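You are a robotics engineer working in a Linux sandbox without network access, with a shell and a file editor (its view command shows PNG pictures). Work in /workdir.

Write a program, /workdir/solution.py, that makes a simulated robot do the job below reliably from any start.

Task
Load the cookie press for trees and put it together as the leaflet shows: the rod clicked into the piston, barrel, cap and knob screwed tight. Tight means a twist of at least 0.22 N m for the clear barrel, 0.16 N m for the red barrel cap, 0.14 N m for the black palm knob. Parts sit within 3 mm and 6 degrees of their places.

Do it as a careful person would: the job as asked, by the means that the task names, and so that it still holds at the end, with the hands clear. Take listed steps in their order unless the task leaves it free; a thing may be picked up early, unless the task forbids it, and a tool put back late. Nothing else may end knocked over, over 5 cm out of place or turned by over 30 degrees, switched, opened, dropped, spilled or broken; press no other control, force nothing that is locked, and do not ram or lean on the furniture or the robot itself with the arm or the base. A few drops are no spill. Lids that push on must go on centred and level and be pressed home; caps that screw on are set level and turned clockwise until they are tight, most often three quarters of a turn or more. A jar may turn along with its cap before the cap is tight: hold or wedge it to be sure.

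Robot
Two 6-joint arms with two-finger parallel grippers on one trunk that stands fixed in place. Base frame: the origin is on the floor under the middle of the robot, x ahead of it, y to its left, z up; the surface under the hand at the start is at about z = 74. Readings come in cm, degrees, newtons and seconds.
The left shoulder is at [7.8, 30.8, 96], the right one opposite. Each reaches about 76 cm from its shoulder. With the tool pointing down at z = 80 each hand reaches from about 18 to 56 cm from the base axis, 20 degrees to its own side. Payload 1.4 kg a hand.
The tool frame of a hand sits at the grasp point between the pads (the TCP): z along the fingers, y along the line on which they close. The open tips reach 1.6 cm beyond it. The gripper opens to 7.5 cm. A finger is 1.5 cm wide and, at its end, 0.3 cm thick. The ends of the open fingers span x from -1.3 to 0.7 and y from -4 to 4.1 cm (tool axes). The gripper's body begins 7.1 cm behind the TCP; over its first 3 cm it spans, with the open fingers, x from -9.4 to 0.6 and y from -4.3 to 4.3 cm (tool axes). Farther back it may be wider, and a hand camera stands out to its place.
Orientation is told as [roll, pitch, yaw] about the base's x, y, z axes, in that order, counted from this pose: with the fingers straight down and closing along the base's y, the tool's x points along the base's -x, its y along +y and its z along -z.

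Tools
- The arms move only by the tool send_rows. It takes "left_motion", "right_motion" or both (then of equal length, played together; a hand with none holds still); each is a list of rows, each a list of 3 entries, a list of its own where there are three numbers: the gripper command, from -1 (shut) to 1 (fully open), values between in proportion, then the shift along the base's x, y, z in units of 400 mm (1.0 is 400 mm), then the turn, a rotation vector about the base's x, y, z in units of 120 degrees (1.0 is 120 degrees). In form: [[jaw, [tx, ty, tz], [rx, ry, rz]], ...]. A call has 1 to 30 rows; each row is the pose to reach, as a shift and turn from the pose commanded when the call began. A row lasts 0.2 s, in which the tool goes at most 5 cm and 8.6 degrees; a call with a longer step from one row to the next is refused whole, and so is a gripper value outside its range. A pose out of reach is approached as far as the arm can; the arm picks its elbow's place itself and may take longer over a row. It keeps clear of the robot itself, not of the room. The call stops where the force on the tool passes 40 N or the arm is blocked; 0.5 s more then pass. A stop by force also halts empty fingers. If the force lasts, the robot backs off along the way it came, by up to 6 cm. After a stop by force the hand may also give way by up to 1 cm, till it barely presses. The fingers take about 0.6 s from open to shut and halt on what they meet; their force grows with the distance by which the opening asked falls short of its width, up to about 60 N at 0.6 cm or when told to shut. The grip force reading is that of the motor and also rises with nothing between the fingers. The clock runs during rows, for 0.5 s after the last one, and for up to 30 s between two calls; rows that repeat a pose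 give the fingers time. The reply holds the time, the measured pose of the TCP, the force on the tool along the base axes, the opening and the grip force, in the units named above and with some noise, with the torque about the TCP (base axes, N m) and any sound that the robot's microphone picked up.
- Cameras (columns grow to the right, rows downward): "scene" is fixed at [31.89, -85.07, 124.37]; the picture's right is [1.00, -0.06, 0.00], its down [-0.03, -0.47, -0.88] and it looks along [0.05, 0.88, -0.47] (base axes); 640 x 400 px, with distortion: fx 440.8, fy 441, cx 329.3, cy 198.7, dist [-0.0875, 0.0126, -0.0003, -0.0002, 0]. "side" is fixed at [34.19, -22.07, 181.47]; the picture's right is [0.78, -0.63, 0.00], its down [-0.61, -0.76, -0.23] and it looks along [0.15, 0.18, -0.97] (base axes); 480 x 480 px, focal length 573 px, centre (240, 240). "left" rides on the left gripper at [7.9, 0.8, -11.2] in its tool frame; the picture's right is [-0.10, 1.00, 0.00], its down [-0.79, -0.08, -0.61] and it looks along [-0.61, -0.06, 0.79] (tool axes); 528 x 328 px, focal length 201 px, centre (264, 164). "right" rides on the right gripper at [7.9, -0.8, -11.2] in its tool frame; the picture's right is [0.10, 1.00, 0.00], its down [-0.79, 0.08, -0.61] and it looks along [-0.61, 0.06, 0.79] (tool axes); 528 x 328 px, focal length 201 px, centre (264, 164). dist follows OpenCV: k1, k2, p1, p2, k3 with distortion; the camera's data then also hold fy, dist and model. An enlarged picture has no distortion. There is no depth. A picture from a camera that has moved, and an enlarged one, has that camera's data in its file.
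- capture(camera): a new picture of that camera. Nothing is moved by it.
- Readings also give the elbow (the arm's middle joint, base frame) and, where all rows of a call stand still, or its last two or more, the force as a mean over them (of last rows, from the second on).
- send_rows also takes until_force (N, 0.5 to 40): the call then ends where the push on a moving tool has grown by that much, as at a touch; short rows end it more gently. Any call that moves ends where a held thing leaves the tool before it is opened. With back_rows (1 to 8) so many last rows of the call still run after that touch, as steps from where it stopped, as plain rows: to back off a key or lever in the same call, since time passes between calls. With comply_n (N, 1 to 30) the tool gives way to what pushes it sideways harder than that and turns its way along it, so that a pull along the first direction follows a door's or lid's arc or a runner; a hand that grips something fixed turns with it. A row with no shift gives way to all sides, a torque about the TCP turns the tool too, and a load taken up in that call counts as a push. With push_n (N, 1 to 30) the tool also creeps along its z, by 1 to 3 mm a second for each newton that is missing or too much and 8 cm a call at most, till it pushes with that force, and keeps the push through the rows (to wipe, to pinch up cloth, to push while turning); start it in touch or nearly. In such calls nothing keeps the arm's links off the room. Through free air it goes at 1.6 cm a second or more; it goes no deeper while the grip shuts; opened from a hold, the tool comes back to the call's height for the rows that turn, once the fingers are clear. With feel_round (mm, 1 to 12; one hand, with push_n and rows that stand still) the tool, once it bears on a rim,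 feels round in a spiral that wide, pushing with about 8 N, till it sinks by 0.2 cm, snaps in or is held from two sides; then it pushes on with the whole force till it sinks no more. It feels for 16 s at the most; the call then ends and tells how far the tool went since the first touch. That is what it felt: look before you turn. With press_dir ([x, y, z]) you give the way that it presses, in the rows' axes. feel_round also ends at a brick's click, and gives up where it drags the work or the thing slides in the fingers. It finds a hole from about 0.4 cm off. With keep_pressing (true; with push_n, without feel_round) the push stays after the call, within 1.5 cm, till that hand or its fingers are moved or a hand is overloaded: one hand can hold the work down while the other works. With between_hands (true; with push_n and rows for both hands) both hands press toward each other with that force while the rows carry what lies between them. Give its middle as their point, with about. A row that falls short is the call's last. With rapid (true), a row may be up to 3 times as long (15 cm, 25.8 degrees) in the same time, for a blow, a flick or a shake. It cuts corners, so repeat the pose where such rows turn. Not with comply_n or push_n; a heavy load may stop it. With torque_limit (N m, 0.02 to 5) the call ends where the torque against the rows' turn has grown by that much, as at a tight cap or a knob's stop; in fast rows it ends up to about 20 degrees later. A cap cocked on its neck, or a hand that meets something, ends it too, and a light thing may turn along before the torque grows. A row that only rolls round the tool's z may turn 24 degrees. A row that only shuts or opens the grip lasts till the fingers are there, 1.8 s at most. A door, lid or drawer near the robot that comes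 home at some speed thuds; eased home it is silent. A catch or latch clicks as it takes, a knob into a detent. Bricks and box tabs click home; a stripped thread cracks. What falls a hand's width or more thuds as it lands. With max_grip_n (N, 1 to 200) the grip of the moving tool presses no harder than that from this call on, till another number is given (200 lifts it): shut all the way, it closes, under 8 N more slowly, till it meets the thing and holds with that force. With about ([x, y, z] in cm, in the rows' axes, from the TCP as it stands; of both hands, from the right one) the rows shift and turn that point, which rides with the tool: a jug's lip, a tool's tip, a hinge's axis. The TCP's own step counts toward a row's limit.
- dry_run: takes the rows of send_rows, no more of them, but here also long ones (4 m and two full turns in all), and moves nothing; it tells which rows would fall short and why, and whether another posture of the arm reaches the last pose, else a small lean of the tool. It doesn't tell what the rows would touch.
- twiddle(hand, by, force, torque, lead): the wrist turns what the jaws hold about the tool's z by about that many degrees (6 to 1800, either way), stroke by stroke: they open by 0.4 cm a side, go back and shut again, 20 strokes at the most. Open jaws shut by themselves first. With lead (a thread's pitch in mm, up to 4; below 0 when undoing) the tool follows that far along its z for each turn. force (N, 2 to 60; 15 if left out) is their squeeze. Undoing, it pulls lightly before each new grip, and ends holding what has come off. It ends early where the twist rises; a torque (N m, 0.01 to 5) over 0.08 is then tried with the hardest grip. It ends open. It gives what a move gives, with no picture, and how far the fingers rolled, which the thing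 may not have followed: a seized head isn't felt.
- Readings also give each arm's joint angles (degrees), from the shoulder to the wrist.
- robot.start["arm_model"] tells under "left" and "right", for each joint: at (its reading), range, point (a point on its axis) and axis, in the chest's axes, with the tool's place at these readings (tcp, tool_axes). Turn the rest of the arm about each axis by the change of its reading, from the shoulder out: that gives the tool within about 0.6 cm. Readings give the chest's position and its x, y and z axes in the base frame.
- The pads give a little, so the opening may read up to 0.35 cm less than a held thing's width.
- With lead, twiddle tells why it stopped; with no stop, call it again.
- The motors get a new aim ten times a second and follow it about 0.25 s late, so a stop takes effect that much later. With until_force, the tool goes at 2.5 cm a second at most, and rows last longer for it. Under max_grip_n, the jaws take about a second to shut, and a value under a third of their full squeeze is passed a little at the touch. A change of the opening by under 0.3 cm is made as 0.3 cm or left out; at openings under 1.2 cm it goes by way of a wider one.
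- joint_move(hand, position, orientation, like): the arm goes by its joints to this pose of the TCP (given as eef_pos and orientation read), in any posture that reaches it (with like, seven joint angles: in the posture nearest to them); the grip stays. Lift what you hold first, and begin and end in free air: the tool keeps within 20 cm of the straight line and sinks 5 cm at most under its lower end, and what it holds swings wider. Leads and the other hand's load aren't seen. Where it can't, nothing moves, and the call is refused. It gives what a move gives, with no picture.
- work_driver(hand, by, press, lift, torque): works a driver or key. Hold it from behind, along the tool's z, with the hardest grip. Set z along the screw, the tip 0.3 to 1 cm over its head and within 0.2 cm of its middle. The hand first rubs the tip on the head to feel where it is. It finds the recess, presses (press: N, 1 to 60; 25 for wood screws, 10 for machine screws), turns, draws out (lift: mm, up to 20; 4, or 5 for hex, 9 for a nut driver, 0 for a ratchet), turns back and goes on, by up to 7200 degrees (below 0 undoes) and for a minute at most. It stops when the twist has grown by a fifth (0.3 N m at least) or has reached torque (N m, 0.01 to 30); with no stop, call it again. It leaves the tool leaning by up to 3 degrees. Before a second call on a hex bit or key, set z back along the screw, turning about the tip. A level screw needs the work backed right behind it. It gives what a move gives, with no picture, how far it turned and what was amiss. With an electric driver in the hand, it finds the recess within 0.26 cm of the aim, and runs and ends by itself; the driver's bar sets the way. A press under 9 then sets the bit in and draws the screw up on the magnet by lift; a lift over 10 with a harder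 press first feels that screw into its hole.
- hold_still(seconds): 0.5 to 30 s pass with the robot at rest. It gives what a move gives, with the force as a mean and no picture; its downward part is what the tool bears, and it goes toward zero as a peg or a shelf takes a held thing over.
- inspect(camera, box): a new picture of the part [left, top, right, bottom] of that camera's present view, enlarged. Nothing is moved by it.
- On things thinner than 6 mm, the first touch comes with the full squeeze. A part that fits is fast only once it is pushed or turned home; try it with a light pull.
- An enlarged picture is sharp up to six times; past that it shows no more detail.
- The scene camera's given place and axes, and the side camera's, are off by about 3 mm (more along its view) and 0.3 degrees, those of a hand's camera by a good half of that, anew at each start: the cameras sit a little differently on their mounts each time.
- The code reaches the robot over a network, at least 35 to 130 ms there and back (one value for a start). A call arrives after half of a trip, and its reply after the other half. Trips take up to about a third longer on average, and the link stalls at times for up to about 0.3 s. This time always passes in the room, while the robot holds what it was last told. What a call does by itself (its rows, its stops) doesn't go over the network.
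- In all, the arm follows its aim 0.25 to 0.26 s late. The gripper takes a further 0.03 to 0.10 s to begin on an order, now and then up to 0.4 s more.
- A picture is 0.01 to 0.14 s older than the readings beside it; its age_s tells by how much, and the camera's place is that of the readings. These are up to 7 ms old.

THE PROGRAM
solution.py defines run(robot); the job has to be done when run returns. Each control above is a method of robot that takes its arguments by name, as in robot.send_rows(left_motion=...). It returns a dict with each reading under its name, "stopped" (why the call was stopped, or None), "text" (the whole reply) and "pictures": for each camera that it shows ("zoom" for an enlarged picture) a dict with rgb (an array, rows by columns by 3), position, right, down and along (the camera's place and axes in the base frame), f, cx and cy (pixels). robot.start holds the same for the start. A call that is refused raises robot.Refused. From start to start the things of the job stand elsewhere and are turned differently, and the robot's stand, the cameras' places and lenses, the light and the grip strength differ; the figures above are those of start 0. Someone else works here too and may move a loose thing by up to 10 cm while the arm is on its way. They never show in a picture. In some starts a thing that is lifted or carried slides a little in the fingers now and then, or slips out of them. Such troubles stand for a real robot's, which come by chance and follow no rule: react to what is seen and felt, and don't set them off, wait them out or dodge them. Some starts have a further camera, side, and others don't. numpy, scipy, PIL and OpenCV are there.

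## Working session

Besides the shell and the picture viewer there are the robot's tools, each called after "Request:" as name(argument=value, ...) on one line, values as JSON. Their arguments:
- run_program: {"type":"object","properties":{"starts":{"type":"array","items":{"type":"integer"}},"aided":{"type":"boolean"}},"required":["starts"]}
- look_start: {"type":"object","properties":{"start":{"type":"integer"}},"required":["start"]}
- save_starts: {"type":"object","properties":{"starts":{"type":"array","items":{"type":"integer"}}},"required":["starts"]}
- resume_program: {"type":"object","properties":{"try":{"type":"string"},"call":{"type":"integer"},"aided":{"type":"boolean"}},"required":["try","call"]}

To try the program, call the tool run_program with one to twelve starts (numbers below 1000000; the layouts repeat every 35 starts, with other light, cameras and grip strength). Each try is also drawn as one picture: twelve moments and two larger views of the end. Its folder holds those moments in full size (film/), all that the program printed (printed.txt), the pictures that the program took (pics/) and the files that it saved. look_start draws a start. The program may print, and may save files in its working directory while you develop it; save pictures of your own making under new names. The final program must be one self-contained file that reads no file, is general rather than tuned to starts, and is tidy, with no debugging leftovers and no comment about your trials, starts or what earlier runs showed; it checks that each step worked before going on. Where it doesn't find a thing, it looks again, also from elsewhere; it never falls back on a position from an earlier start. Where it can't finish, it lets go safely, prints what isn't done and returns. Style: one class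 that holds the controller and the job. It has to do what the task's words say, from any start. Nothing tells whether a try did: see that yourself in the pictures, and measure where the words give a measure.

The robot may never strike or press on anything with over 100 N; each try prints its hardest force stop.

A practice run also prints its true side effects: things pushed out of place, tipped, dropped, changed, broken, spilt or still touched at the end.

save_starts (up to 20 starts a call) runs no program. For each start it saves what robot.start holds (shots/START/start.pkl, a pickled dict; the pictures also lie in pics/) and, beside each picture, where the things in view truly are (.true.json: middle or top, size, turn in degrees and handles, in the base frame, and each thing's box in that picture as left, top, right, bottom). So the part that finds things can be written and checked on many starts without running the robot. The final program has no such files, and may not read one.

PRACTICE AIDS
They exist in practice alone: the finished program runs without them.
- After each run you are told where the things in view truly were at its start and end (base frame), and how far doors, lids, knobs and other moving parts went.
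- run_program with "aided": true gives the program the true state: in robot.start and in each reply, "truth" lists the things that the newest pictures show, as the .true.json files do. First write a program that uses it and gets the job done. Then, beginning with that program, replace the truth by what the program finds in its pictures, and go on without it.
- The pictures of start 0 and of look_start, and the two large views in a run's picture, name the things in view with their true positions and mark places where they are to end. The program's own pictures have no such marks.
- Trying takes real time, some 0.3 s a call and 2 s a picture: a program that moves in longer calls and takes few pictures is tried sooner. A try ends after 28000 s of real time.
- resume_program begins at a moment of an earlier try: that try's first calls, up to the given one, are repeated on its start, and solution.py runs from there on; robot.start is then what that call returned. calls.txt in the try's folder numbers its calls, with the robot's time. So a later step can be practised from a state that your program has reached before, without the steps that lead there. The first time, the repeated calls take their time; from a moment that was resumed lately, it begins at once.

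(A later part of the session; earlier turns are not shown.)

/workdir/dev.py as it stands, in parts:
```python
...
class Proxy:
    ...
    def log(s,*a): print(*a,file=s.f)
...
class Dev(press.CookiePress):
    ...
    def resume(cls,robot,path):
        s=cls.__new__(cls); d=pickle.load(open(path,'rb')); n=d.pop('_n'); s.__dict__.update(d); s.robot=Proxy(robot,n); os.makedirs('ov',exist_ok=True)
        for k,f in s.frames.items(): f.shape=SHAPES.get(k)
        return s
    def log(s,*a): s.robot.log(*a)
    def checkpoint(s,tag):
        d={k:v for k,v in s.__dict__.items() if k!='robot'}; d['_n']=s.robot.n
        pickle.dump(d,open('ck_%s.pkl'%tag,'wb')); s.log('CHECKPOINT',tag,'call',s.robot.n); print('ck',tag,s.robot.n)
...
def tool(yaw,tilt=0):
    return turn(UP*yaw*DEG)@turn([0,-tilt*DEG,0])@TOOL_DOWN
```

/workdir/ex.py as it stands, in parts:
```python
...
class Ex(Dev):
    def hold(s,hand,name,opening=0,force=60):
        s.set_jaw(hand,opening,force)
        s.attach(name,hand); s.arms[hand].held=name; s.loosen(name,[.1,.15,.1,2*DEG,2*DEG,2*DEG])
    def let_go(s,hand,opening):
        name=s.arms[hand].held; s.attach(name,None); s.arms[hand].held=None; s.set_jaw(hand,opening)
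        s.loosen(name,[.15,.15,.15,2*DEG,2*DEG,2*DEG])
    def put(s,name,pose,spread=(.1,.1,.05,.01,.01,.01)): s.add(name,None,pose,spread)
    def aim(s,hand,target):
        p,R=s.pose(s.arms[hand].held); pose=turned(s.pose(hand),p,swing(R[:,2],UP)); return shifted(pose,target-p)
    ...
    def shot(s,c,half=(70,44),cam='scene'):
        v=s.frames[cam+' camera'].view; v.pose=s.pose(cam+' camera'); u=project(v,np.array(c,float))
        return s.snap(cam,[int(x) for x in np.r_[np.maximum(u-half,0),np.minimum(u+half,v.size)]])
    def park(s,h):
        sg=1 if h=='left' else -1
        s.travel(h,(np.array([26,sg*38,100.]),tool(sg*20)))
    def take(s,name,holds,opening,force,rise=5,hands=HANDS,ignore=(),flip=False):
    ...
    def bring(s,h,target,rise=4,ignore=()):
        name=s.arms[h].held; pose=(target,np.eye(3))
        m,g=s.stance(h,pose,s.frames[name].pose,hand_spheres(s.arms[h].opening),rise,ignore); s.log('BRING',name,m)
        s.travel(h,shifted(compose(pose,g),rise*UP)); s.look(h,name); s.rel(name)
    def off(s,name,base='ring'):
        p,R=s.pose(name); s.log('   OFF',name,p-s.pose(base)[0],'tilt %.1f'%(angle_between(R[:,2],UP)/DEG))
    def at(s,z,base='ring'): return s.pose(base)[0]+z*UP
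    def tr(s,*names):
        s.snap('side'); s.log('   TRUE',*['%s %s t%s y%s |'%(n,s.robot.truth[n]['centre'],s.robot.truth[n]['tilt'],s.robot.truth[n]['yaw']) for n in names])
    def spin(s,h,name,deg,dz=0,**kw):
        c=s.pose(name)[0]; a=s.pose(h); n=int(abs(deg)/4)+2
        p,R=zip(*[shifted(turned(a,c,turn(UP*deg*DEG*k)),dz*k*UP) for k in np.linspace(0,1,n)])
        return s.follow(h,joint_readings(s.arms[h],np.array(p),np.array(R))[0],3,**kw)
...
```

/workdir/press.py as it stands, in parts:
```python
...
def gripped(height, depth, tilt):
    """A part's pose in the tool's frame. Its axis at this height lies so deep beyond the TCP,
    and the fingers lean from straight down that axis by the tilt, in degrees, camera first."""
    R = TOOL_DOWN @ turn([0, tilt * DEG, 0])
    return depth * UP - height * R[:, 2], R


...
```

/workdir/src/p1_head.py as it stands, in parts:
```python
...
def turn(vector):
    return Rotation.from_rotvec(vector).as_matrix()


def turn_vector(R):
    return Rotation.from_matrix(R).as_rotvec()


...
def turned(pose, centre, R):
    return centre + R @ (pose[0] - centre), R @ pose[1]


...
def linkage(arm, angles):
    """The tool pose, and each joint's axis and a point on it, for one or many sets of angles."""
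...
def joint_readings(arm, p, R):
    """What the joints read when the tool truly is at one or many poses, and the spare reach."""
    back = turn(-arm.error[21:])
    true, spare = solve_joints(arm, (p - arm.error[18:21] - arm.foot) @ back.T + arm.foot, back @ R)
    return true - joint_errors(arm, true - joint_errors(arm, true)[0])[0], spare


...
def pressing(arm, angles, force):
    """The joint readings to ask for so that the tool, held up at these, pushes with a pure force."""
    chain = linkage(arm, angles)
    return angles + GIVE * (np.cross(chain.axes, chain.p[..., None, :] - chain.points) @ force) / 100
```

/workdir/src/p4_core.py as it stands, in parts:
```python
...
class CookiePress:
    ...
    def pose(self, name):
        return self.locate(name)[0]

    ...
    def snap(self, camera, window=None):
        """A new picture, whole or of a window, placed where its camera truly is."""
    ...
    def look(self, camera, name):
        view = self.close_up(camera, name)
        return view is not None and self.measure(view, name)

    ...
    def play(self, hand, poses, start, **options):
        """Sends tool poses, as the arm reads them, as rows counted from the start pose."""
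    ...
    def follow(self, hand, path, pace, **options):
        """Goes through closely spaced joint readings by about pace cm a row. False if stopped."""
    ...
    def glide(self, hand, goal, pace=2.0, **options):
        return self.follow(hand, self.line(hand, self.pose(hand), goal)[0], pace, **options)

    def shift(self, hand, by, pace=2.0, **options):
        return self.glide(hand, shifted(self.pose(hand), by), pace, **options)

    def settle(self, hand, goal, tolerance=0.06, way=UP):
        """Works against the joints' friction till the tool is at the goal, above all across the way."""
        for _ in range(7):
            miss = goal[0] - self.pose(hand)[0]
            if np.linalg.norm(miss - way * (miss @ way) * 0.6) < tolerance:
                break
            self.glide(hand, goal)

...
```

View /workdir/runs/016_start0/film.png

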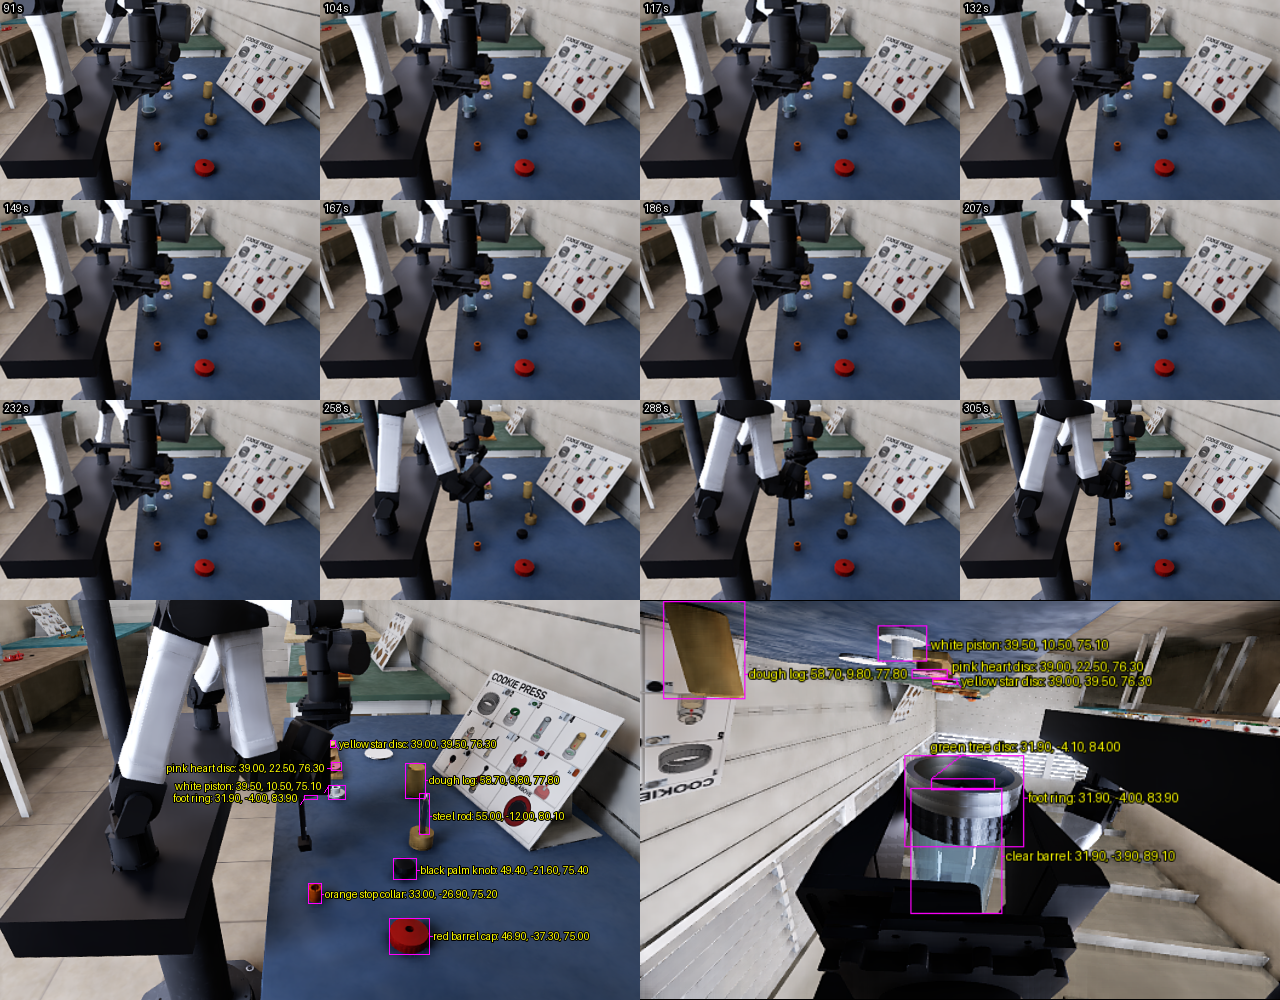

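```bash
cd /workdir
cat > solution.py <<'E'
import sys; sys.path.insert(0,'/workdir')
from ex import *
def run(robot):
    s=Ex.resume(robot,'/workdir/runs/016_start0/ck_held.pkl'); h='left'; b='right'; arm=s.arms[h]
    c=s.pose('barrel')[0]; a=s.pose(h); last=0
    for k in [1,2,3,4,5,6,8,10,12,14,10,6,3,1,0,-1,-2,-3,-4,-5,-6,-7,-8,-10,-12]:
        p,R=zip(*[turned(a,c,turn(UP*j*DEG)) for j in (last,k)]); last=k
        ch=linkage(arm,joint_readings(arm,np.array(p),np.array(R))[0])
        s.play(h,[(ch.p[-1],ch.R[-1])]*3,(ch.p[0],ch.R[0])); r=s.reading; s.snap('side'); t=s.robot.truth
        s.log('CURVE',k,'A %.2f B %.2f'%(r[h+'_wrist_torque'][2],r[b+'_wrist_torque'][2]),'rel',(t['barrel']['yaw']-t['ring']['yaw'])%360,'yaw',r[h+'_orientation'][2])
E
```

```text
(no output)
```

Request:
resume_program(try="016_start0", call=230, aided=true)

```text
start 0: the program ran to its end; ended at 295 s after 50 calls; force stops 0; side effects: cp foot is still touched; cp barrel is still touched; picture: runs/017_start0/film.png
truly, at the start (base frame, cm): foot ring middle [47.3, -2.7, 75.3], turned -17.0 degrees; green tree disc middle [39.0, 31.0, 76.3], turned -90.0 degrees; dough log middle [58.7, 9.8, 77.8], turned 96.0 degrees; white piston middle [39.5, 10.5, 75.1], turned 33.0 degrees; orange stop collar middle [33.0, -26.9, 75.2], turned 61.0 degrees; clear barrel middle [48.3, 10.8, 76.6], turned 106.0 degrees; steel rod middle [55.0, -12.0, 80.1], turned -90.0 degrees; red barrel cap middle [46.9, -37.3, 75.0], turned -166.0 degrees; black palm knob middle [49.4, -21.6, 75.4], turned 46.0 degrees; yellow star disc middle [39.0, 39.5, 76.3], turned -90.0 degrees; pink heart disc middle [39.0, 22.5, 76.3], turned -90.0 degrees; white coaster middle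 [54.0, 35.0, 74.3], turned -90.0 degrees
truly, at the end (base frame, cm): foot ring middle [31.2, -3.0, 83.7], turned -177.0 degrees; green tree disc middle [31.2, -3.1, 83.8], turned 46.0 degrees; dough log middle [58.7, 9.8, 77.8], turned 96.0 degrees; white piston middle [39.5, 10.5, 75.1], turned 33.0 degrees; orange stop collar middle [33.0, -26.9, 75.2], turned 61.0 degrees; clear barrel middle [31.3, -2.9, 88.9], turned -143.0 degrees; steel rod middle [55.0, -12.0, 80.1], turned -90.0 degrees; red barrel cap middle [46.9, -37.3, 75.0], turned -166.0 degrees; black palm knob middle [49.4, -21.6, 75.4], turned 46.0 degrees; pink heart disc middle [39.0, 22.5, 76.3], turned -90.0 degrees; yellow star disc middle [39.0, 39.5, 76.3], turned -90.0 degrees
```

```bash
cd /workdir && grep CURVE runs/017_start0/log.txt
cat > solution.py <<'E'
import sys; sys.path.insert(0,'/workdir')
from ex import *
def run(robot):
    s=Ex.resume(robot,'/workdir/runs/015_start0/ck_s4.pkl'); h='left'; arm=s.arms[h]
    for j,(push,lim) in enumerate([(25,.3),(25,.3),(30,.4),(30,.5),(30,.7)]):
        c=s.pose('barrel')[0]; a=s.pose(h)
        p,R=zip(*[turned(a,c,turn(UP*-150*DEG*k)) for k in np.linspace(0,1,40)])
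        free=joint_readings(arm,np.array(p),np.array(R))[0]; load=pressing(arm,free,-push*UP)
        s.follow(h,np.linspace(free[0],load[0],6),2.5); s.robot.verbose=True
        ok=s.follow(h,load,3,torque_limit=lim); s.robot.verbose=False; s.tr('barrel','ring')
        if ok: s.follow(h,np.linspace(load[-1],free[-1],6),2.5)
        else:
            k=np.argmin(abs(free[:,5]-arm.angles[5])); s.log('k',k); s.follow(h,np.linspace(pressing(arm,arm.angles,-push*UP),arm.angles,6),2.5)
        s.let_go(h,6.4); s.spin(h,'barrel',np.degrees(turn_vector(tool(20)@s.pose(h)[1].T)[2])%360); s.put('barrel',(s.pose('barrel')[0],np.eye(3)),[.2]*3+[.01]*3); s.look(h,'barrel')
        s.settle(h,(s.pose('barrel')[0]+9*UP,tool(20)),.15)
        if j==2: s.checkpoint('tight')
        s.hold(h,'barrel',0,60)
E
```

```text
CURVE 1 A -0.08 B 0.06 rel 39.0 yaw 63.0
CURVE 2 A -0.21 B 0.13 rel 40.0 yaw 63.2
CURVE 3 A -0.24 B 0.16 rel 39.0 yaw 63.8
CURVE 4 A -0.38 B 0.31 rel 40.0 yaw 64.5
CURVE 5 A -0.36 B 0.28 rel 40.0 yaw 64.9
CURVE 6 A -0.37 B 0.33 rel 40.0 yaw 66.1
CURVE 8 A -0.28 B 0.30 rel 42.0 yaw 68.2
CURVE 10 A -0.25 B 0.24 rel 43.0 yaw 68.3
CURVE 12 A -0.27 B 0.31 rel 44.0 yaw 68.9
CURVE 14 A -0.20 B 0.21 rel 44.0 yaw 69.3
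CURVE 10 A 0.09 B 0.00 rel 44.0 yaw 67.9
CURVE 6 A 0.30 B -0.16 rel 42.0 yaw 65.5
CURVE 3 A 0.35 B -0.27 rel 41.0 yaw 63.2
CURVE 1 A 0.42 B -0.41 rel 39.0 yaw 61.8
CURVE 0 A 0.48 B -0.39 rel 39.0 yaw 61.0
CURVE -1 A 0.52 B -0.37 rel 39.0 yaw 60.1
CURVE -2 A 0.52 B -0.45 rel 38.0 yaw 59.7
CURVE -3 A 0.59 B -0.51 rel 38.0 yaw 59.0
CURVE -4 A 0.61 B -0.53 rel 37.0 yaw 58.1
CURVE -5 A 0.65 B -0.59 rel 36.0 yaw 57.5
CURVE -6 A 0.72 B -0.63 rel 35.0 yaw 56.6
CURVE -7 A 0.78 B -0.67 rel 36.0 yaw 56.0
CURVE -8 A 0.78 B -0.72 rel 35.0 yaw 55.2
CURVE -10 A 0.88 B -0.79 rel 34.0 yaw 53.8
CURVE -12 A 0.98 B -0.89 rel 34.0 yaw 52.6
```

Request:
resume_program(try="015_start0", call=184, aided=true)

```text
start 0: the program ran to its end; ended at 302 s after 47 calls; force stops 0; side effects: cp barrel is still touched; picture: runs/018_start0/film.png
truly, at the start (base frame, cm): foot ring middle [47.3, -2.7, 75.3], turned -17.0 degrees; green tree disc middle [39.0, 31.0, 76.3], turned -90.0 degrees; dough log middle [58.7, 9.8, 77.8], turned 96.0 degrees; white piston middle [39.5, 10.5, 75.1], turned 33.0 degrees; orange stop collar middle [33.0, -26.9, 75.2], turned 61.0 degrees; clear barrel middle [48.3, 10.8, 76.6], turned 106.0 degrees; steel rod middle [55.0, -12.0, 80.1], turned -90.0 degrees; red barrel cap middle [46.9, -37.3, 75.0], turned -166.0 degrees; black palm knob middle [49.4, -21.6, 75.4], turned 46.0 degrees; yellow star disc middle [39.0, 39.5, 76.3], turned -90.0 degrees; pink heart disc middle [39.0, 22.5, 76.3], turned -90.0 degrees; white coaster middle [54.0, 35.0, 74.3], turned -90.0 degrees
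truly, at the end (base frame, cm): foot ring middle [28.6, -4.2, 75.3], turned -165.0 degrees; green tree disc middle [28.6, -4.3, 75.4], turned 57.0 degrees; dough log middle [58.7, 9.8, 77.8], turned 96.0 degrees; white piston middle [39.5, 10.5, 75.1], turned 33.0 degrees; orange stop collar middle [33.0, -26.9, 75.2], turned 61.0 degrees; clear barrel middle [28.5, -4.3, 80.5], turned -127.0 degrees; steel rod middle [55.0, -12.0, 80.1], turned -90.0 degrees; red barrel cap middle [46.9, -37.3, 75.0], turned -166.0 degrees; black palm knob middle [49.4, -21.6, 75.4], turned 46.0 degrees; pink heart disc middle [39.0, 22.5, 76.3], turned -90.0 degrees; yellow star disc middle [39.0, 39.5, 76.3], turned -90.0 degrees
ck tight 211
```

```bash
cd /workdir && ./lg runs/018_start0 1 260
```

```text
#185 t202 send l n5 j-1.00 d[-0.23  3.5  -7.26]  p [30.7, -2.59, 84.93] F [-0.3, -0.7, 24.9] T [0.13, 0.22, -0.01] w 5.04 g 60.1  
#186 t209 send l n22 j-1.00 d[-3.04 -2.09 -0.09] {'torque_limit': 0.3} p [30.83, -2.96, 84.67] F [-1.3, 1.9, 24.4] T [-0.32, -0.44, 0.03] w 5.04 g 59.7  
    TEXT []
   TRUE barrel [30.7, -3.3, 80.5] t1 y76.0 | ring [30.7, -3.2, 75.3] t1 y-8.0 |
#188 t211 send l n5 j-1.00 d[ 3.43 -1.83  7.2 ]  p [30.96, -3.06, 85.1] F [0.0, 0.6, -0.1] T [0.05, -0.01, -0.02] w 5.04 g 59.6  
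#189 t212 send l n2 j0.71 d[0. 0. 0.]  p [30.97, -3.07, 85.11] F [0.7, -1.4, 0.0] T [0.01, 0.01, -0.01] w 6.45 g 0.0  
#190 t217 send l n22 j0.71 d[-0.27  0.65  0.12]  p [30.54, -2.68, 85.39] F [2.5, -3.0, 0.7] T [-0.02, 0.03, -0.03] w 6.45 g 0.1  
  @191 left  barrel sup 0.74 sur 1 barrel c[30.53 -3.23 80.63] tilt 0.4 true [30.6, -3.1, 80.5] tilt 0 yaw 76.0
#192 t218 send l n2 j0.71 d[ 0.2   0.05 -0.22]  p [30.81, -2.5, 85.35] F [-0.3, 0.5, -0.1] T [-0.01, 0.0, 0.0] w 6.45 g 0.1  
#193 t219 send l n2 j0.71 d[-0.08 -0.17 -0.21]  p [30.82, -2.63, 85.24] F [0.1, 1.2, 0.4] T [0.0, 0.01, -0.01] w 6.45 g 0.1  
#194 t221 send l n2 j-1.00 d[0. 0. 0.] {'max_grip_n': 60} p [30.83, -2.63, 85.21] F [-0.5, 1.6, 0.0] T [0.0, -0.01, 0.0] w 4.95 g 60.2  
#195 t223 send l n5 j-1.00 d[-0.32  3.56 -7.23]  p [30.79, -2.51, 84.87] F [-2.0, 2.2, 27.2] T [-0.58, -0.06, -0.01] w 4.95 g 59.9  
#196 t231 send l n22 j-1.00 d[-3.09 -1.99 -0.06] {'torque_limit': 0.3} p [30.24, -3.43, 84.64] F [-1.5, 1.0, 26.8] T [-0.13, -0.07, 0.21] w 4.95 g 60.6  
    TEXT []
   TRUE barrel [30.4, -3.6, 80.5] t0 y-72.0 | ring [30.4, -3.6, 75.3] t0 y-111.0 |
#198 t232 send l n5 j-1.00 d[ 3.5  -1.9   7.14]  p [30.68, -3.49, 85.09] F [0.0, -1.2, 1.3] T [-0.09, 0.13, 0.04] w 4.95 g 59.9  
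#199 t234 send l n2 j0.71 d[0. 0. 0.]  p [30.81, -3.25, 85.09] F [-0.1, 0.6, 0.4] T [-0.01, 0.04, 0.01] w 6.36 g 0.2  
#200 t239 send l n22 j0.71 d[-0.76 -0.43  0.16]  p [30.06, -3.44, 84.92] F [1.0, 0.1, 0.9] T [0.02, 0.01, 0.0] w 6.36 g 0.1  
  @201 left  barrel sup 0.73 sur 3 barrel c[30.34 -3.79 80.68] tilt 0.2 true [30.5, -3.6, 80.5] tilt 0 yaw -73.0
#202 t240 send l n2 j0.71 d[0.48 0.34 0.29]  p [30.48, -3.08, 84.98] F [-0.2, 0.7, -0.8] T [0.02, -0.01, -0.01] w 6.36 g 0.1  
#203 t241 send l n2 j-1.00 d[0. 0. 0.] {'max_grip_n': 60} p [30.52, -3.04, 85.02] F [0.6, -0.1, 0.1] T [-0.02, 0.0, 0.02] w 5.04 g 60.1  
#204 t243 send l n6 j-1.00 d[-0.41  4.41 -8.62]  p [30.39, -2.71, 84.18] F [0.4, -0.1, 29.9] T [0.07, 0.2, 0.06] w 5.04 g 60.1  
#205 t252 send l n22 j-1.00 d[-3.56 -2.42 -0.09] {'torque_limit': 0.4} p [29.84, -5.11, 84.07] F [0.3, -4.9, 28.4] T [0.49, 0.12, 0.17] w 5.04 g 59.7  
    TEXT []
   TRUE barrel [29.8, -5.8, 80.5] t1 y138.0 | ring [29.8, -5.9, 75.3] t1 y99.0 |
#207 t254 send l n6 j-1.00 d[ 4.27 -2.39  8.59]  p [30.57, -3.61, 85.13] F [-0.4, 0.0, 0.2] T [-0.02, 0.02, 0.02] w 5.04 g 59.8  
#208 t255 send l n2 j0.71 d[0. 0. 0.]  p [30.57, -3.52, 85.14] F [-0.1, -1.5, -0.4] T [-0.01, 0.03, -0.02] w 6.45 g 0.0  
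#209 t260 send l n22 j0.71 d[-0.54  0.26  0.12]  p [30.3, -3.26, 85.21] F [1.8, -1.0, -0.2] T [0.0, 0.0, -0.03] w 6.45 g 0.1  
  @210 left  barrel sup 0.61 sur 12 barrel c[30.41 -3.52 80.78] tilt 0.6 true [30.6, -3.2, 80.5] tilt 0 yaw 137.0
#211 t261 send l n2 j0.71 d[0.26 0.59 0.08]  p [30.56, -2.7, 85.2] F [0.2, 0.3, -1.1] T [-0.01, -0.02, 0.05] w 6.45 g 0.1  
CHECKPOINT tight call 211
#212 t262 send l n2 j-1.00 d[0. 0. 0.] {'max_grip_n': 60} p [30.55, -2.62, 85.22] F [0.7, -1.6, 1.0] T [0.0, 0.02, -0.02] w 5.04 g 60.1  
#213 t264 send l n6 j-1.00 d[-0.43  4.32 -8.51]  p [30.43, -2.31, 84.4] F [0.4, -1.7, 29.9] T [0.17, 0.19, 0.01] w 5.04 g 59.8  
#214 t271 send l n22 j-1.00 d[-3.45 -2.49 -0.12] {'torque_limit': 0.5} p [30.45, -5.49, 84.18] F [-1.6, -0.8, 27.7] T [0.24, 0.22, 0.19] w 5.04 g 59.3  
    TEXT []
   TRUE barrel [30.4, -6.4, 80.6] t2 y-11.0 | ring [30.5, -6.5, 75.4] t2 y-49.0 |
#216 t273 send l n6 j-1.00 d[ 4.21 -2.31  8.51]  p [30.65, -3.31, 85.3] F [-1.3, 3.6, -2.0] T [-0.04, 0.01, -0.03] w 5.04 g 59.1  
#217 t274 send l n2 j0.71 d[0. 0. 0.]  p [30.7, -3.31, 85.21] F [0.1, -0.8, 0.4] T [-0.03, 0.04, 0.0] w 6.42 g 0.1  
#218 t280 send l n22 j0.71 d[-0.57  0.61  0.11]  p [30.36, -2.57, 85.31] F [2.1, -2.9, -0.9] T [0.05, -0.01, 0.05] w 6.42 g 0.1  
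  @219 left  barrel sup 0.67 sur 18 barrel c[30.55 -3.1  80.82] tilt 0.8 true [30.8, -2.7, 80.5] tilt 0 yaw -11.0
#220 t281 send l n2 j0.71 d[0.31 0.37 0.03]  p [30.7, -2.15, 85.53] F [-3.1, 2.8, 0.2] T [-0.06, 0.0, -0.03] w 6.42 g 0.0  
#221 t282 send l n2 j0.71 d[-0.03 -0.13 -0.2 ]  p [30.72, -2.27, 85.46] F [0.5, 0.6, -0.3] T [0.0, 0.03, -0.04] w 6.42 g 0.1  
#222 t283 send l n2 j-1.00 d[0. 0. 0.] {'max_grip_n': 60} p [30.74, -2.25, 85.34] F [1.1, -0.1, 0.2] T [-0.01, 0.02, -0.04] w 4.99 g 59.6  
#223 t285 send l n6 j-1.00 d[-0.49  4.34 -8.44]  p [30.6, -1.9, 84.48] F [1.3, -1.5, 30.8] T [0.18, 0.33, -0.04] w 4.99 g 59.8  
#224 t291 send l n22 j-1.00 d[-3.46 -2.54 -0.07] {'torque_limit': 0.7} p [29.69, -4.05, 84.36] F [0.9, -2.9, 31.1] T [0.47, 0.15, 0.12] w 4.99 g 60.0  
    TEXT []
   TRUE barrel [29.7, -4.7, 80.5] t1 y-161.0 | ring [29.7, -4.8, 75.3] t1 y162.0 |
#226 t293 send l n6 j-1.00 d[ 4.13 -2.15  8.4 ]  p [30.73, -3.14, 85.33] F [-0.8, 0.1, 0.3] T [-0.12, 0.02, 0.06] w 4.99 g 59.8  
#227 t294 send l n2 j0.71 d[0. 0. 0.]  p [30.72, -2.71, 85.21] F [0.0, 0.9, 0.6] T [-0.02, 0.01, 0.0] w 6.38 g 0.0  
#228 t299 send l n22 j0.71 d[-0.53 -0.83  0.16]  p [30.24, -3.09, 85.09] F [-2.7, 1.8, -1.2] T [0.05, -0.03, -0.02] w 6.38 g 0.7  
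  @229 left  barrel sup 0.26 sur 7 REJECT barrel c[30.31 -3.77 80.9 ] tilt 0.0 true [28.3, -3.3, 80.5] tilt 0 yaw -123.0
#230 t300 send l n2 j0.71 d[0.23 0.05 0.39]  p [30.36, -3.13, 85.35] F [-0.1, -0.5, 0.2] T [0.01, -0.01, -0.01] w 6.38 g 0.1  
#231 t302 send l n2 j-1.00 d[0. 0. 0.] {'max_grip_n': 60} p [30.39, -3.16, 85.35] F [0.8, -1.8, 0.4] T [0.06, 0.04, 0.02] w 4.25 g 59.3  
```

```bash
cd /workdir
cat >> ex.py <<'E'
    def align(s,h,base,z,others=(),tol=.05,rounds=2,cams=()):
        name=s.arms[h].held
        for k in range(rounds):
            s.settle(h,s.aim(h,s.at(z,base)),tol)
            for cam in (h,)+tuple(cams):
                for n in (name,base)+tuple(others): s.look(cam,n)
        s.settle(h,s.aim(h,s.at(z,base)),tol); s.off(name,base); s.tr(name,base)
    def lower(s,h,base,z,pace=.5,**kw):
        name=s.arms[h].held; s.glide(h,s.aim(h,s.at(z,base)),pace,**kw); s.off(name,base); s.tr(name,base)
    def push(s,h,force,n=6):
        arm=s.arms[h]; a=arm.angles.copy(); load=pressing(arm,a,-force*UP); s.follow(h,np.linspace(a,load,n),1.5); return a,load
E
cat > solution.py <<'E'
import sys; sys.path.insert(0,'/workdir')
from ex import *
def run(robot):
    s=Ex.resume(robot,'/workdir/runs/018_start0/ck_tight.pkl'); h='left'; s.robot.verbose=False
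    s.shift(h,6*UP); s.add('ring','barrel',(-1.5*UP,np.eye(3)),[.02,.02,.05,.003,.003,.003]); s.add('disc','ring',(1.2*UP,np.eye(3)),[.02,.02,.02,.003,.003,.003])
    s.look(h,'barrel'); s.look('scene','ring')
    s.take('dough',[gripped(6.2,1.6,0),gripped(6.2,1.6,15),gripped(6.5,1.0,30)],6.2,4,5,hands=(h,))
    s.bring(h,s.at(10.5,'barrel'),2,('barrel',))
    s.align(h,'barrel',10.8); s.lower(h,'barrel',4.2,1.0,until_force=10); s.let_go(h,5.5); s.shift(h,5*UP); s.tr('dough','barrel')
    s.add('dough','barrel',(0*UP,np.eye(3)),[.15,.15,.1,.01,.01,.01]); s.look(h,'dough'); s.look(h,'barrel'); s.checkpoint('dough')
    s.take('piston',[gripped(1.0,1.6,0)],4.5,20,5,hands=(h,))
    s.bring(h,s.at(10.5,'barrel'),2,('barrel',))
    s.align(h,'barrel',10.6); s.lower(h,'barrel',8.4,.4,until_force=10); s.let_go(h,2.7); s.shift(h,5*UP); s.tr('piston','barrel')
    s.add('piston','barrel',(7.6*UP,np.eye(3)),[.1,.1,.1,.01,.01,.01]); s.look(h,'piston'); s.look(h,'barrel'); s.checkpoint('piston')
E
```

```text
(no output)
```

Request:
resume_program(try="018_start0", call=211, aided=true)

```text
start 0: the program ran to its end; ended at 335 s after 79 calls; force stops 0; side effects: none; picture: runs/019_start0/film.png
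truly, at the start (base frame, cm): foot ring middle [47.3, -2.7, 75.3], turned -17.0 degrees; green tree disc middle [39.0, 31.0, 76.3], turned -90.0 degrees; dough log middle [58.7, 9.8, 77.8], turned 96.0 degrees; white piston middle [39.5, 10.5, 75.1], turned 33.0 degrees; orange stop collar middle [33.0, -26.9, 75.2], turned 61.0 degrees; clear barrel middle [48.3, 10.8, 76.6], turned 106.0 degrees; steel rod middle [55.0, -12.0, 80.1], turned -90.0 degrees; red barrel cap middle [46.9, -37.3, 75.0], turned -166.0 degrees; black palm knob middle [49.4, -21.6, 75.4], turned 46.0 degrees; yellow star disc middle [39.0, 39.5, 76.3], turned -90.0 degrees; pink heart disc middle [39.0, 22.5, 76.3], turned -90.0 degrees; white coaster middle [54.0, 35.0, 74.3], turned -90.0 degrees
truly, at the end (base frame, cm): foot ring middle [30.6, -3.2, 75.3], turned 99.0 degrees; green tree disc middle [30.6, -3.2, 75.3], turned -39.0 degrees; dough log middle [30.6, -3.1, 79.3], turned 66.0 degrees; white piston middle [30.6, -3.3, 84.2], turned 116.0 degrees; orange stop collar middle [33.0, -26.9, 75.2], turned 61.0 degrees; clear barrel middle [30.6, -3.2, 80.5], turned 137.0 degrees; steel rod middle [55.0, -12.0, 80.1], turned -90.0 degrees; red barrel cap middle [46.9, -37.3, 75.0], turned -166.0 degrees; black palm knob middle [49.4, -21.6, 75.4], turned 46.0 degrees; pink heart disc middle [39.0, 22.5, 76.3], turned -90.0 degrees
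ck dough 253
ck piston 290
```

```bash
cd /workdir && ./lg runs/019_start0 1 170
```

```text
#212 t263 send l n5 j0.71 d[-0.01  0.09  6.01]  p [30.6, -2.53, 91.26] F [-2.5, 1.5, -2.0] T [-0.04, -0.02, 0.03] w 6.45 g 0.0  
  @213 left  barrel sup 0.62 sur 1 barrel c[30.41 -3.49 80.78] tilt 0.6 true [30.6, -3.2, 80.5] tilt 0 yaw 137.0
  @214 scene ring sup 0.91 sur 8 ring c[30.6  -3.55 75.49] tilt 0.2 true [30.6, -3.2, 75.3] tilt 0 yaw 99.0
TAKE dough 4.314814348258644 ('left',) (2,)
#215 t264 send l n2 j0.65 d[0. 0. 0.]  p [30.58, -2.62, 91.34] F [-0.1, 1.4, -1.0] T [-0.02, -0.02, -0.03] w 6.14 g 0.1  
#216 t266 send l n9 j0.65 d[27.84 12.99 -4.77]  p [58.39, 10.33, 86.67] F [-5.5, 1.6, -0.2] T [-0.02, -0.01, 0.05] w 6.14 g 0.0  
  @217 left  dough sup 0.89 sur 3 dough c[58.62  9.74 77.79] tilt 0.0 true [58.7, 9.8, 77.8] tilt 0 yaw 96.0
  @218 scene dough sup 0.85 sur 6 dough c[58.66  9.74 77.8 ] tilt 0.0 true [58.7, 9.8, 77.8] tilt 0 yaw 96.0
#219 t268 send l n4 j0.65 d[ 0.09 -0.1  -4.23]  p [58.63, 10.14, 82.85] F [3.7, -2.5, -0.1] T [0.01, 0.05, -0.05] w 6.14 g 0.0  
  @220 left  dough sup 0.86 sur 5 dough c[58.67  9.74 77.8 ] tilt 0.0 true [58.7, 9.8, 77.8] tilt 0 yaw 96.0
#221 t270 send l n4 j0.65 d[-0.16 -0.01 -1.41]  p [58.48, 10.26, 81.4] F [-1.8, 1.4, -0.1] T [-0.01, -0.01, 0.0] w 6.14 g 0.2  
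#222 t272 send l n2 j-1.00 d[0. 0. 0.] {'max_grip_n': 4} p [58.48, 10.27, 81.21] F [2.3, -0.3, 0.4] T [0.02, 0.03, 0.0] w 4.07 g 8.1  
  @223 left  dough sup 0.84 sur 5 dough c[58.7   9.81 77.78] tilt 0.3 true [58.8, 9.9, 77.8] tilt 0 yaw 96.0
   in hand dough [3.09 0.02 6.51] axis [-0.5   0.   -0.87]
#224 t274 send l n5 j-1.00 d[-0.03  0.05  5.01]  p [57.94, 10.53, 85.01] F [0.6, -0.4, -1.6] T [-0.01, 0.0, 0.03] w 4.07 g 7.9  
  @225 left  dough sup 0.86 sur 6 dough c[58.03 10.05 81.47] tilt 1.9 true [58.1, 10.1, 81.5] tilt 2 yaw 96.0
   in hand dough [3.09 0.02 6.51] axis [-0.5   0.   -0.87]
BRING dough 5.146969823594368
#226 t278 send l n15 j-1.00 d[-27.13 -13.08  10.57]  p [31.18, -2.61, 96.25] F [1.6, -0.4, 0.4] T [0.03, 0.07, -0.03] w 4.07 g 8.0  
  @227 left  dough sup 0.84 sur 5 dough c[31.03 -3.49 92.66] tilt 0.0 true [31.1, -3.5, 92.6] tilt 0 yaw 67.0
   in hand dough [3.09 0.02 6.5 ] axis [-0.5   0.   -0.87]
#228 t279 send l n3 j-1.00 d[-0.42 -0.08 -2.34]  p [30.66, -2.5, 93.79] F [0.3, -0.4, 0.3] T [0.04, 0.03, -0.03] w 4.07 g 8.2  
#229 t280 send l n2 j-1.00 d[ 0.15 -0.09  0.07]  p [30.67, -2.58, 93.81] F [0.2, 0.8, -1.9] T [0.0, 0.01, -0.01] w 4.07 g 7.9  
#230 t281 send l n2 j-1.00 d[ 0.14 -0.01  0.05]  p [30.81, -2.66, 93.99] F [-0.3, 0.7, -1.3] T [0.02, 0.01, 0.0] w 4.07 g 7.8  
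#231 t282 send l n2 j-1.00 d[-0.    0.07 -0.13]  p [30.85, -2.63, 93.97] F [-0.4, -0.9, -1.3] T [0.01, 0.02, -0.01] w 4.07 g 7.8  
#232 t283 send l n2 j-1.00 d[-0.04  0.04 -0.11]  p [30.77, -2.56, 93.82] F [0.4, -1.2, -0.5] T [0.02, 0.0, 0.02] w 4.07 g 7.8  
#233 t284 send l n2 j-1.00 d[ 0.04 -0.04  0.04]  p [30.8, -2.54, 93.82] F [-0.9, 0.4, -2.8] T [-0.01, -0.01, 0.0] w 4.07 g 7.8  
#234 t285 send l n2 j-1.00 d[ 0.01 -0.06  0.04]  p [30.8, -2.54, 93.82] F [0.7, 0.9, -1.4] T [-0.01, 0.0, -0.01] w 4.07 g 7.8  
  @235 left  dough sup 0.82 sur 6 dough c[30.64 -3.4  90.25] tilt 0.1 true [30.7, -3.5, 90.2] tilt 0 yaw 66.0
  @236 left  barrel sup 0.80 sur 5 barrel c[30.63 -3.46 80.69] tilt 0.3 true [30.6, -3.2, 80.5] tilt 0 yaw 137.0
#237 t286 send l n2 j-1.00 d[-0.09  0.16 -0.06]  p [30.73, -2.54, 93.88] F [-0.7, 0.8, -1.4] T [0.01, 0.03, -0.05] w 4.07 g 7.9  
#238 t287 send l n2 j-1.00 d[ 0.03  0.21 -0.14]  p [30.87, -2.36, 93.85] F [0.0, -0.5, -1.3] T [0.01, 0.01, -0.02] w 4.07 g 7.7  
#239 t288 send l n2 j-1.00 d[-0.1   0.02 -0.11]  p [30.73, -2.36, 93.68] F [2.4, -2.9, 0.3] T [0.05, 0.05, 0.0] w 4.07 g 8.1  
  @240 left  dough sup 0.83 sur 6 dough c[30.65 -3.36 90.15] tilt 0.2 true [30.6, -3.2, 90.0] tilt 1 yaw 66.0
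  @241 left  barrel sup 0.79 sur 3 barrel c[30.63 -3.44 80.68] tilt 0.4 true [30.6, -3.2, 80.5] tilt 0 yaw 137.0
#242 t290 send l n2 j-1.00 d[-0.09 -0.06  0.16]  p [30.69, -2.28, 93.48] F [0.9, 0.0, -2.0] T [-0.03, 0.02, -0.01] w 4.07 g 7.8  
#243 t291 send l n2 j-1.00 d[ 0.09 -0.03  0.23]  p [30.77, -2.22, 93.64] F [-3.8, 3.5, -3.2] T [-0.04, -0.01, 0.0] w 4.07 g 7.3  
#244 t292 send l n2 j-1.00 d[ 0.01 -0.1   0.08]  p [30.72, -2.44, 93.74] F [-1.3, 1.1, -1.2] T [-0.01, 0.0, -0.01] w 4.07 g 7.7  
#245 t293 send l n2 j-1.00 d[ 0.06  0.11 -0.01]  p [30.78, -2.31, 93.69] F [0.2, -0.6, -2.3] T [0.03, 0.03, 0.05] w 4.07 g 7.9  
   OFF dough [ 0.01  0.03 10.76] tilt 0.1
   TRUE dough [30.7, -3.2, 90.1] t1 y66.0 | barrel [30.6, -3.2, 80.5] t0 y137.0 |
#247 t296 send l n9 j-1.00 d[-0.01 -0.13 -6.58] {'until_force': 10} p [30.7, -2.37, 87.64] F [0.2, -0.5, 0.1] T [0.03, 0.03, -0.01] w 4.07 g 8.2  
   OFF dough [-0.06  0.1   4.71] tilt 0.2
   TRUE dough [30.7, -3.2, 84.0] t0 y66.0 | barrel [30.6, -3.2, 80.5] t0 y137.0 |
#249 t298 send l n2 j0.47 d[0. 0. 0.]  p [30.67, -2.36, 87.53] F [0.1, 0.3, -0.3] T [0.06, 0.03, 0.0] w 5.48 g 0.1  
#250 t299 send l n5 j0.47 d[0.01 0.08 5.02]  p [30.97, -2.54, 92.47] F [1.5, -2.3, -1.2] T [-0.03, -0.02, -0.01] w 5.48 g 0.0  
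   TRUE dough [30.6, -3.1, 79.3] t0 y66.0 | barrel [30.6, -3.2, 80.5] t0 y137.0 |
  @252 left  dough sup 0.87 sur 1 dough c[30.6  -3.35 79.47] tilt 0.5 true [30.6, -3.1, 79.3] tilt 0 yaw 66.0
  @253 left  barrel sup 0.87 sur 1 barrel c[30.62 -3.43 80.68] tilt 0.3 true [30.6, -3.2, 80.5] tilt 0 yaw 137.0
CHECKPOINT dough call 253
TAKE piston 4.804977120918374 ('left',) (0,)
#254 t301 send l n2 j0.20 d[0. 0. 0.]  p [30.95, -2.57, 92.7] F [-0.1, 0.0, 0.4] T [-0.02, -0.01, -0.04] w 4.58 g 0.0  
#255 t304 send l n9 j0.20 d[  8.64  13.54 -10.73]  p [39.82, 10.69, 82.35] F [0.2, -0.3, 1.9] T [0.02, 0.06, -0.02] w 4.58 g 0.0  
  @256 left  piston sup 0.91 sur 3 piston c[39.46 10.51 75.12] tilt 0.0 true [39.5, 10.5, 75.1] tilt 0 yaw 33.0
  @257 scene piston sup 0.88 sur 2 piston c[39.45 10.51 75.11] tilt 0.0 true [39.5, 10.5, 75.1] tilt 0 yaw 33.0
#258 t306 send l n4 j0.20 d[-0.18 -0.1  -4.46]  p [39.62, 10.79, 77.9] F [-3.1, 1.8, 1.3] T [0.04, 0.01, 0.05] w 4.58 g 0.2  
  @259 left  piston sup 0.91 sur 4 piston c[39.45 10.51 75.12] tilt 0.0 true [39.5, 10.5, 75.1] tilt 0 yaw 33.0
#260 t307 send l n4 j0.20 d[ 0.03 -0.15 -1.05]  p [39.68, 10.63, 76.91] F [2.9, -1.9, -0.4] T [0.02, 0.05, -0.02] w 4.58 g 0.1  
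#261 t310 send l n2 j-1.00 d[0. 0. 0.] {'max_grip_n': 20} p [39.56, 10.63, 76.66] F [1.2, -0.8, 0.3] T [0.02, 0.04, 0.0] w 1.91 g 16.9  
  @262 left  piston sup 0.89 sur 1 piston c[39.47 10.49 75.13] tilt 0.5 true [39.4, 10.4, 75.2] tilt 1 yaw 33.0
   in hand piston [-0.12 -0.01  2.32] axis [ 0.  0. -1.]
#263 t312 send l n5 j-1.00 d[-0.    0.05  5.02]  p [39.33, 10.77, 81.24] F [-0.2, 0.2, -1.1] T [-0.04, -0.03, -0.02] w 1.91 g 17.4  
  @264 left  piston sup 0.86 sur 0 piston c[39.25 10.54 79.69] tilt 1.0 true [39.2, 10.5, 79.7] tilt 1 yaw 33.0
   in hand piston [-0.12 -0.01  2.32] axis [ 0.  0. -1.]
BRING piston 4.399758578475865
#265 t316 send l n18 j-1.00 d[ -8.81 -13.83   9.67]  p [30.78, -3.05, 91.61] F [2.5, -0.5, 0.3] T [0.01, -0.01, 0.02] w 1.91 g 17.7  
  @266 left  piston sup 0.83 sur 1 piston c[30.81 -3.68 89.97] tilt 0.2 true [30.9, -3.5, 89.9] tilt 1 yaw 116.0
   in hand piston [-0.12 -0.01  2.31] axis [ 0.  0. -1.]
#267 t318 send l n3 j-1.00 d[-0.2   0.23 -2.6 ]  p [30.63, -2.91, 89.0] F [0.1, -0.2, 0.9] T [0.02, 0.03, 0.0] w 1.91 g 17.7  
#268 t319 send l n2 j-1.00 d[-0.05 -0.02 -0.02]  p [30.62, -2.95, 88.99] F [0.4, 1.0, 0.8] T [0.03, -0.01, -0.02] w 1.91 g 17.6  
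  @269 left  piston sup 0.78 sur 1 piston c[30.72 -3.52 87.34] tilt 0.1 true [30.7, -3.4, 87.3] tilt 1 yaw 116.0
  @270 left  barrel sup 0.78 sur 4 barrel c[30.63 -3.39 80.67] tilt 0.3 true [30.6, -3.2, 80.5] tilt 0 yaw 137.0
#271 t320 send l n2 j-1.00 d[-0.14  0.13 -0.02]  p [30.43, -2.84, 88.72] F [0.6, 0.3, 0.2] T [0.01, 0.0, -0.01] w 1.91 g 17.7  
#272 t321 send l n2 j-1.00 d[ 0.07 -0.08  0.22]  p [30.5, -2.81, 88.7] F [3.7, -3.3, 0.1] T [0.02, -0.01, 0.04] w 1.91 g 17.6  
#273 t322 send l n2 j-1.00 d[ 0.01 -0.11  0.24]  p [30.39, -2.93, 88.86] F [2.7, -1.2, -0.2] T [-0.04, 0.01, -0.01] w 1.91 g 17.2  
#274 t323 send l n2 j-1.00 d[0.12 0.01 0.08]  p [30.55, -2.95, 89.0] F [-1.3, 0.5, -0.4] T [0.0, -0.01, 0.0] w 1.91 g 17.6  
  @275 left  piston sup 0.79 sur 1 piston c[30.61 -3.51 87.42] tilt 0.1 true [30.6, -3.4, 87.3] tilt 0 yaw 116.0
  @276 left  barrel sup 0.77 sur 3 barrel c[30.63 -3.38 80.66] tilt 0.3 true [30.6, -3.2, 80.5] tilt 0 yaw 137.0
#277 t324 send l n2 j-1.00 d[-0.05  0.12 -0.08]  p [30.57, -2.91, 88.98] F [0.5, -0.5, -0.2] T [0.05, -0.05, -0.01] w 1.91 g 17.9  
#278 t325 send l n2 j-1.00 d[-0.08  0.01 -0.05]  p [30.4, -2.81, 88.85] F [0.3, -1.7, 0.6] T [0.04, 0.02, -0.02] w 1.91 g 17.9  
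#279 t326 send l n2 j-1.00 d[ 0.09 -0.09  0.08]  p [30.39, -2.86, 88.9] F [0.4, 0.9, -1.3] T [-0.01, -0.03, -0.01] w 1.91 g 18.4  
#280 t327 send l n2 j-1.00 d[ 0.11 -0.04  0.04]  p [30.56, -2.92, 89.07] F [-1.1, 1.0, -0.5] T [-0.01, -0.03, -0.02] w 1.91 g 17.3  
#281 t328 send l n2 j-1.00 d[-0.05  0.02 -0.13]  p [30.57, -2.93, 89.07] F [-0.2, 0.4, -0.1] T [0.01, -0.01, 0.0] w 1.91 g 17.1  
#282 t329 send l n2 j-1.00 d[-0.06  0.03 -0.13]  p [30.52, -2.9, 89.05] F [0.9, -1.4, 1.1] T [0.03, 0.01, -0.06] w 1.91 g 17.4  
   OFF piston [ 0.01  0.01 10.71] tilt 0.2
   TRUE piston [30.6, -3.4, 87.4] t1 y116.0 | barrel [30.6, -3.2, 80.5] t0 y137.0 |
#284 t332 send l n8 j-1.00 d[-0.01 -0.04 -2.31] {'until_force': 10} p [30.45, -2.88, 86.87] F [-0.3, 0.1, 0.7] T [0.05, -0.02, 0.03] w 1.91 g 17.6  
   OFF piston [-0.07  0.06  8.53] tilt 0.2
   TRUE piston [30.6, -3.3, 85.2] t1 y116.0 | barrel [30.6, -3.2, 80.5] t0 y137.0 |
#286 t333 send l n2 j-0.28 d[0. 0. 0.]  p [30.44, -2.89, 86.88] F [-0.5, 1.0, -0.2] T [-0.01, 0.03, -0.03] w 2.71 g 0.1  
#287 t334 send l n5 j-0.28 d[0.   0.08 5.01]  p [30.49, -2.71, 91.25] F [-3.2, 3.4, -1.3] T [-0.04, -0.03, 0.05] w 2.71 g 0.0  
   TRUE piston [30.6, -3.3, 84.2] t0 y116.0 | barrel [30.6, -3.2, 80.5] t0 y137.0 |
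  @289 left  piston sup 0.83 sur 2 piston c[30.61 -3.4  84.29] tilt 0.5 true [30.6, -3.3, 84.2] tilt 0 yaw 116.0
  @290 left  barrel sup 0.79 sur 1 barrel c[30.62 -3.38 80.66] tilt 0.3 true [30.6, -3.2, 80.5] tilt 0 yaw 137.0
CHECKPOINT piston call 290
```

```bash
cd /workdir && cat > solution.py <<'E'
import sys; sys.path.insert(0,'/workdir')
from ex import *
def run(robot):
    s=Ex.resume(robot,'/workdir/runs/019_start0/ck_piston.pkl'); s.park('left'); h='right'
    s.take('rod',[gripped(8,.5,t) for t in (0,15,30)],4,60,6,hands=(h,),ignore=('holder',))
    s.bring(h,s.at(10.5,'barrel'),2,('barrel',))
    s.align(h,'piston',2.9,('barrel',)); s.checkpoint('rod_above'); s.shot(s.at(3,'piston'),(54,34)); s.robot.verbose=True
    s.lower(h,'piston',1.2,.3); s.look(h,'rod'); s.look(h,'piston')
    for f in (4,8,12,16,20,25,30):
        a,load=s.push(h,f); s.tr('rod','piston','dough'); s.off('rod','piston'); s.follow(h,np.linspace(load,s.arms[h].angles,6),1.5)
    s.look(h,'rod'); s.look(h,'piston'); s.shot(s.at(3,'piston'),(54,34))
    s.shift(h,1.0*UP,.5); s.tr('rod','piston','dough'); s.look(h,'rod');  s.shift(h,-1.0*UP,.5); s.tr('rod','piston','dough')
    s.let_go(h,3); s.shift(h,7*UP); s.tr('rod','piston','dough'); s.look(h,'rod'); s.look('scene','rod'); s.look(h,'barrel'); s.checkpoint('rod')
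E
```

```text
(no output)
```

Request:
resume_program(try="019_start0", call=290, aided=true)

```text
start 0: the program ran to its end; ended at 410 s after 75 calls; force stops 1, the hardest at 41 N; side effects: none; picture: runs/020_start0/film.png
truly, at the start (base frame, cm): foot ring middle [47.3, -2.7, 75.3], turned -17.0 degrees; green tree disc middle [39.0, 31.0, 76.3], turned -90.0 degrees; dough log middle [58.7, 9.8, 77.8], turned 96.0 degrees; white piston middle [39.5, 10.5, 75.1], turned 33.0 degrees; orange stop collar middle [33.0, -26.9, 75.2], turned 61.0 degrees; clear barrel middle [48.3, 10.8, 76.6], turned 106.0 degrees; steel rod middle [55.0, -12.0, 80.1], turned -90.0 degrees; red barrel cap middle [46.9, -37.3, 75.0], turned -166.0 degrees; black palm knob middle [49.4, -21.6, 75.4], turned 46.0 degrees; yellow star disc middle [39.0, 39.5, 76.3], turned -90.0 degrees; pink heart disc middle [39.0, 22.5, 76.3], turned -90.0 degrees; white coaster middle [54.0, 35.0, 74.3], turned -90.0 degrees
truly, at the end (base frame, cm): foot ring middle [36.6, 3.7, 75.3], turned 102.0 degrees; green tree disc middle [36.6, 3.7, 75.3], turned -36.0 degrees; dough log middle [36.7, 3.8, 79.3], turned 68.0 degrees; white piston middle [42.9, 12.1, 76.1], turned 136.0 degrees; orange stop collar middle [33.0, -26.9, 75.2], turned 61.0 degrees; clear barrel middle [36.6, 3.7, 80.5], turned 140.0 degrees; steel rod middle [46.6, 15.7, 75.3], turned -45.0 degrees; red barrel cap middle [46.9, -37.3, 75.0], turned -166.0 degrees; black palm knob middle [49.4, -21.6, 75.4], turned 46.0 degrees; yellow star disc middle [39.0, 39.5, 76.3], turned -90.0 degrees; pink heart disc middle [39.0, 22.5, 76.3], turned -90.0 degrees; white coaster middle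 [54.0, 35.0, 74.3], turned -90.0 degrees
ck rod_above 327
ck rod 365
```

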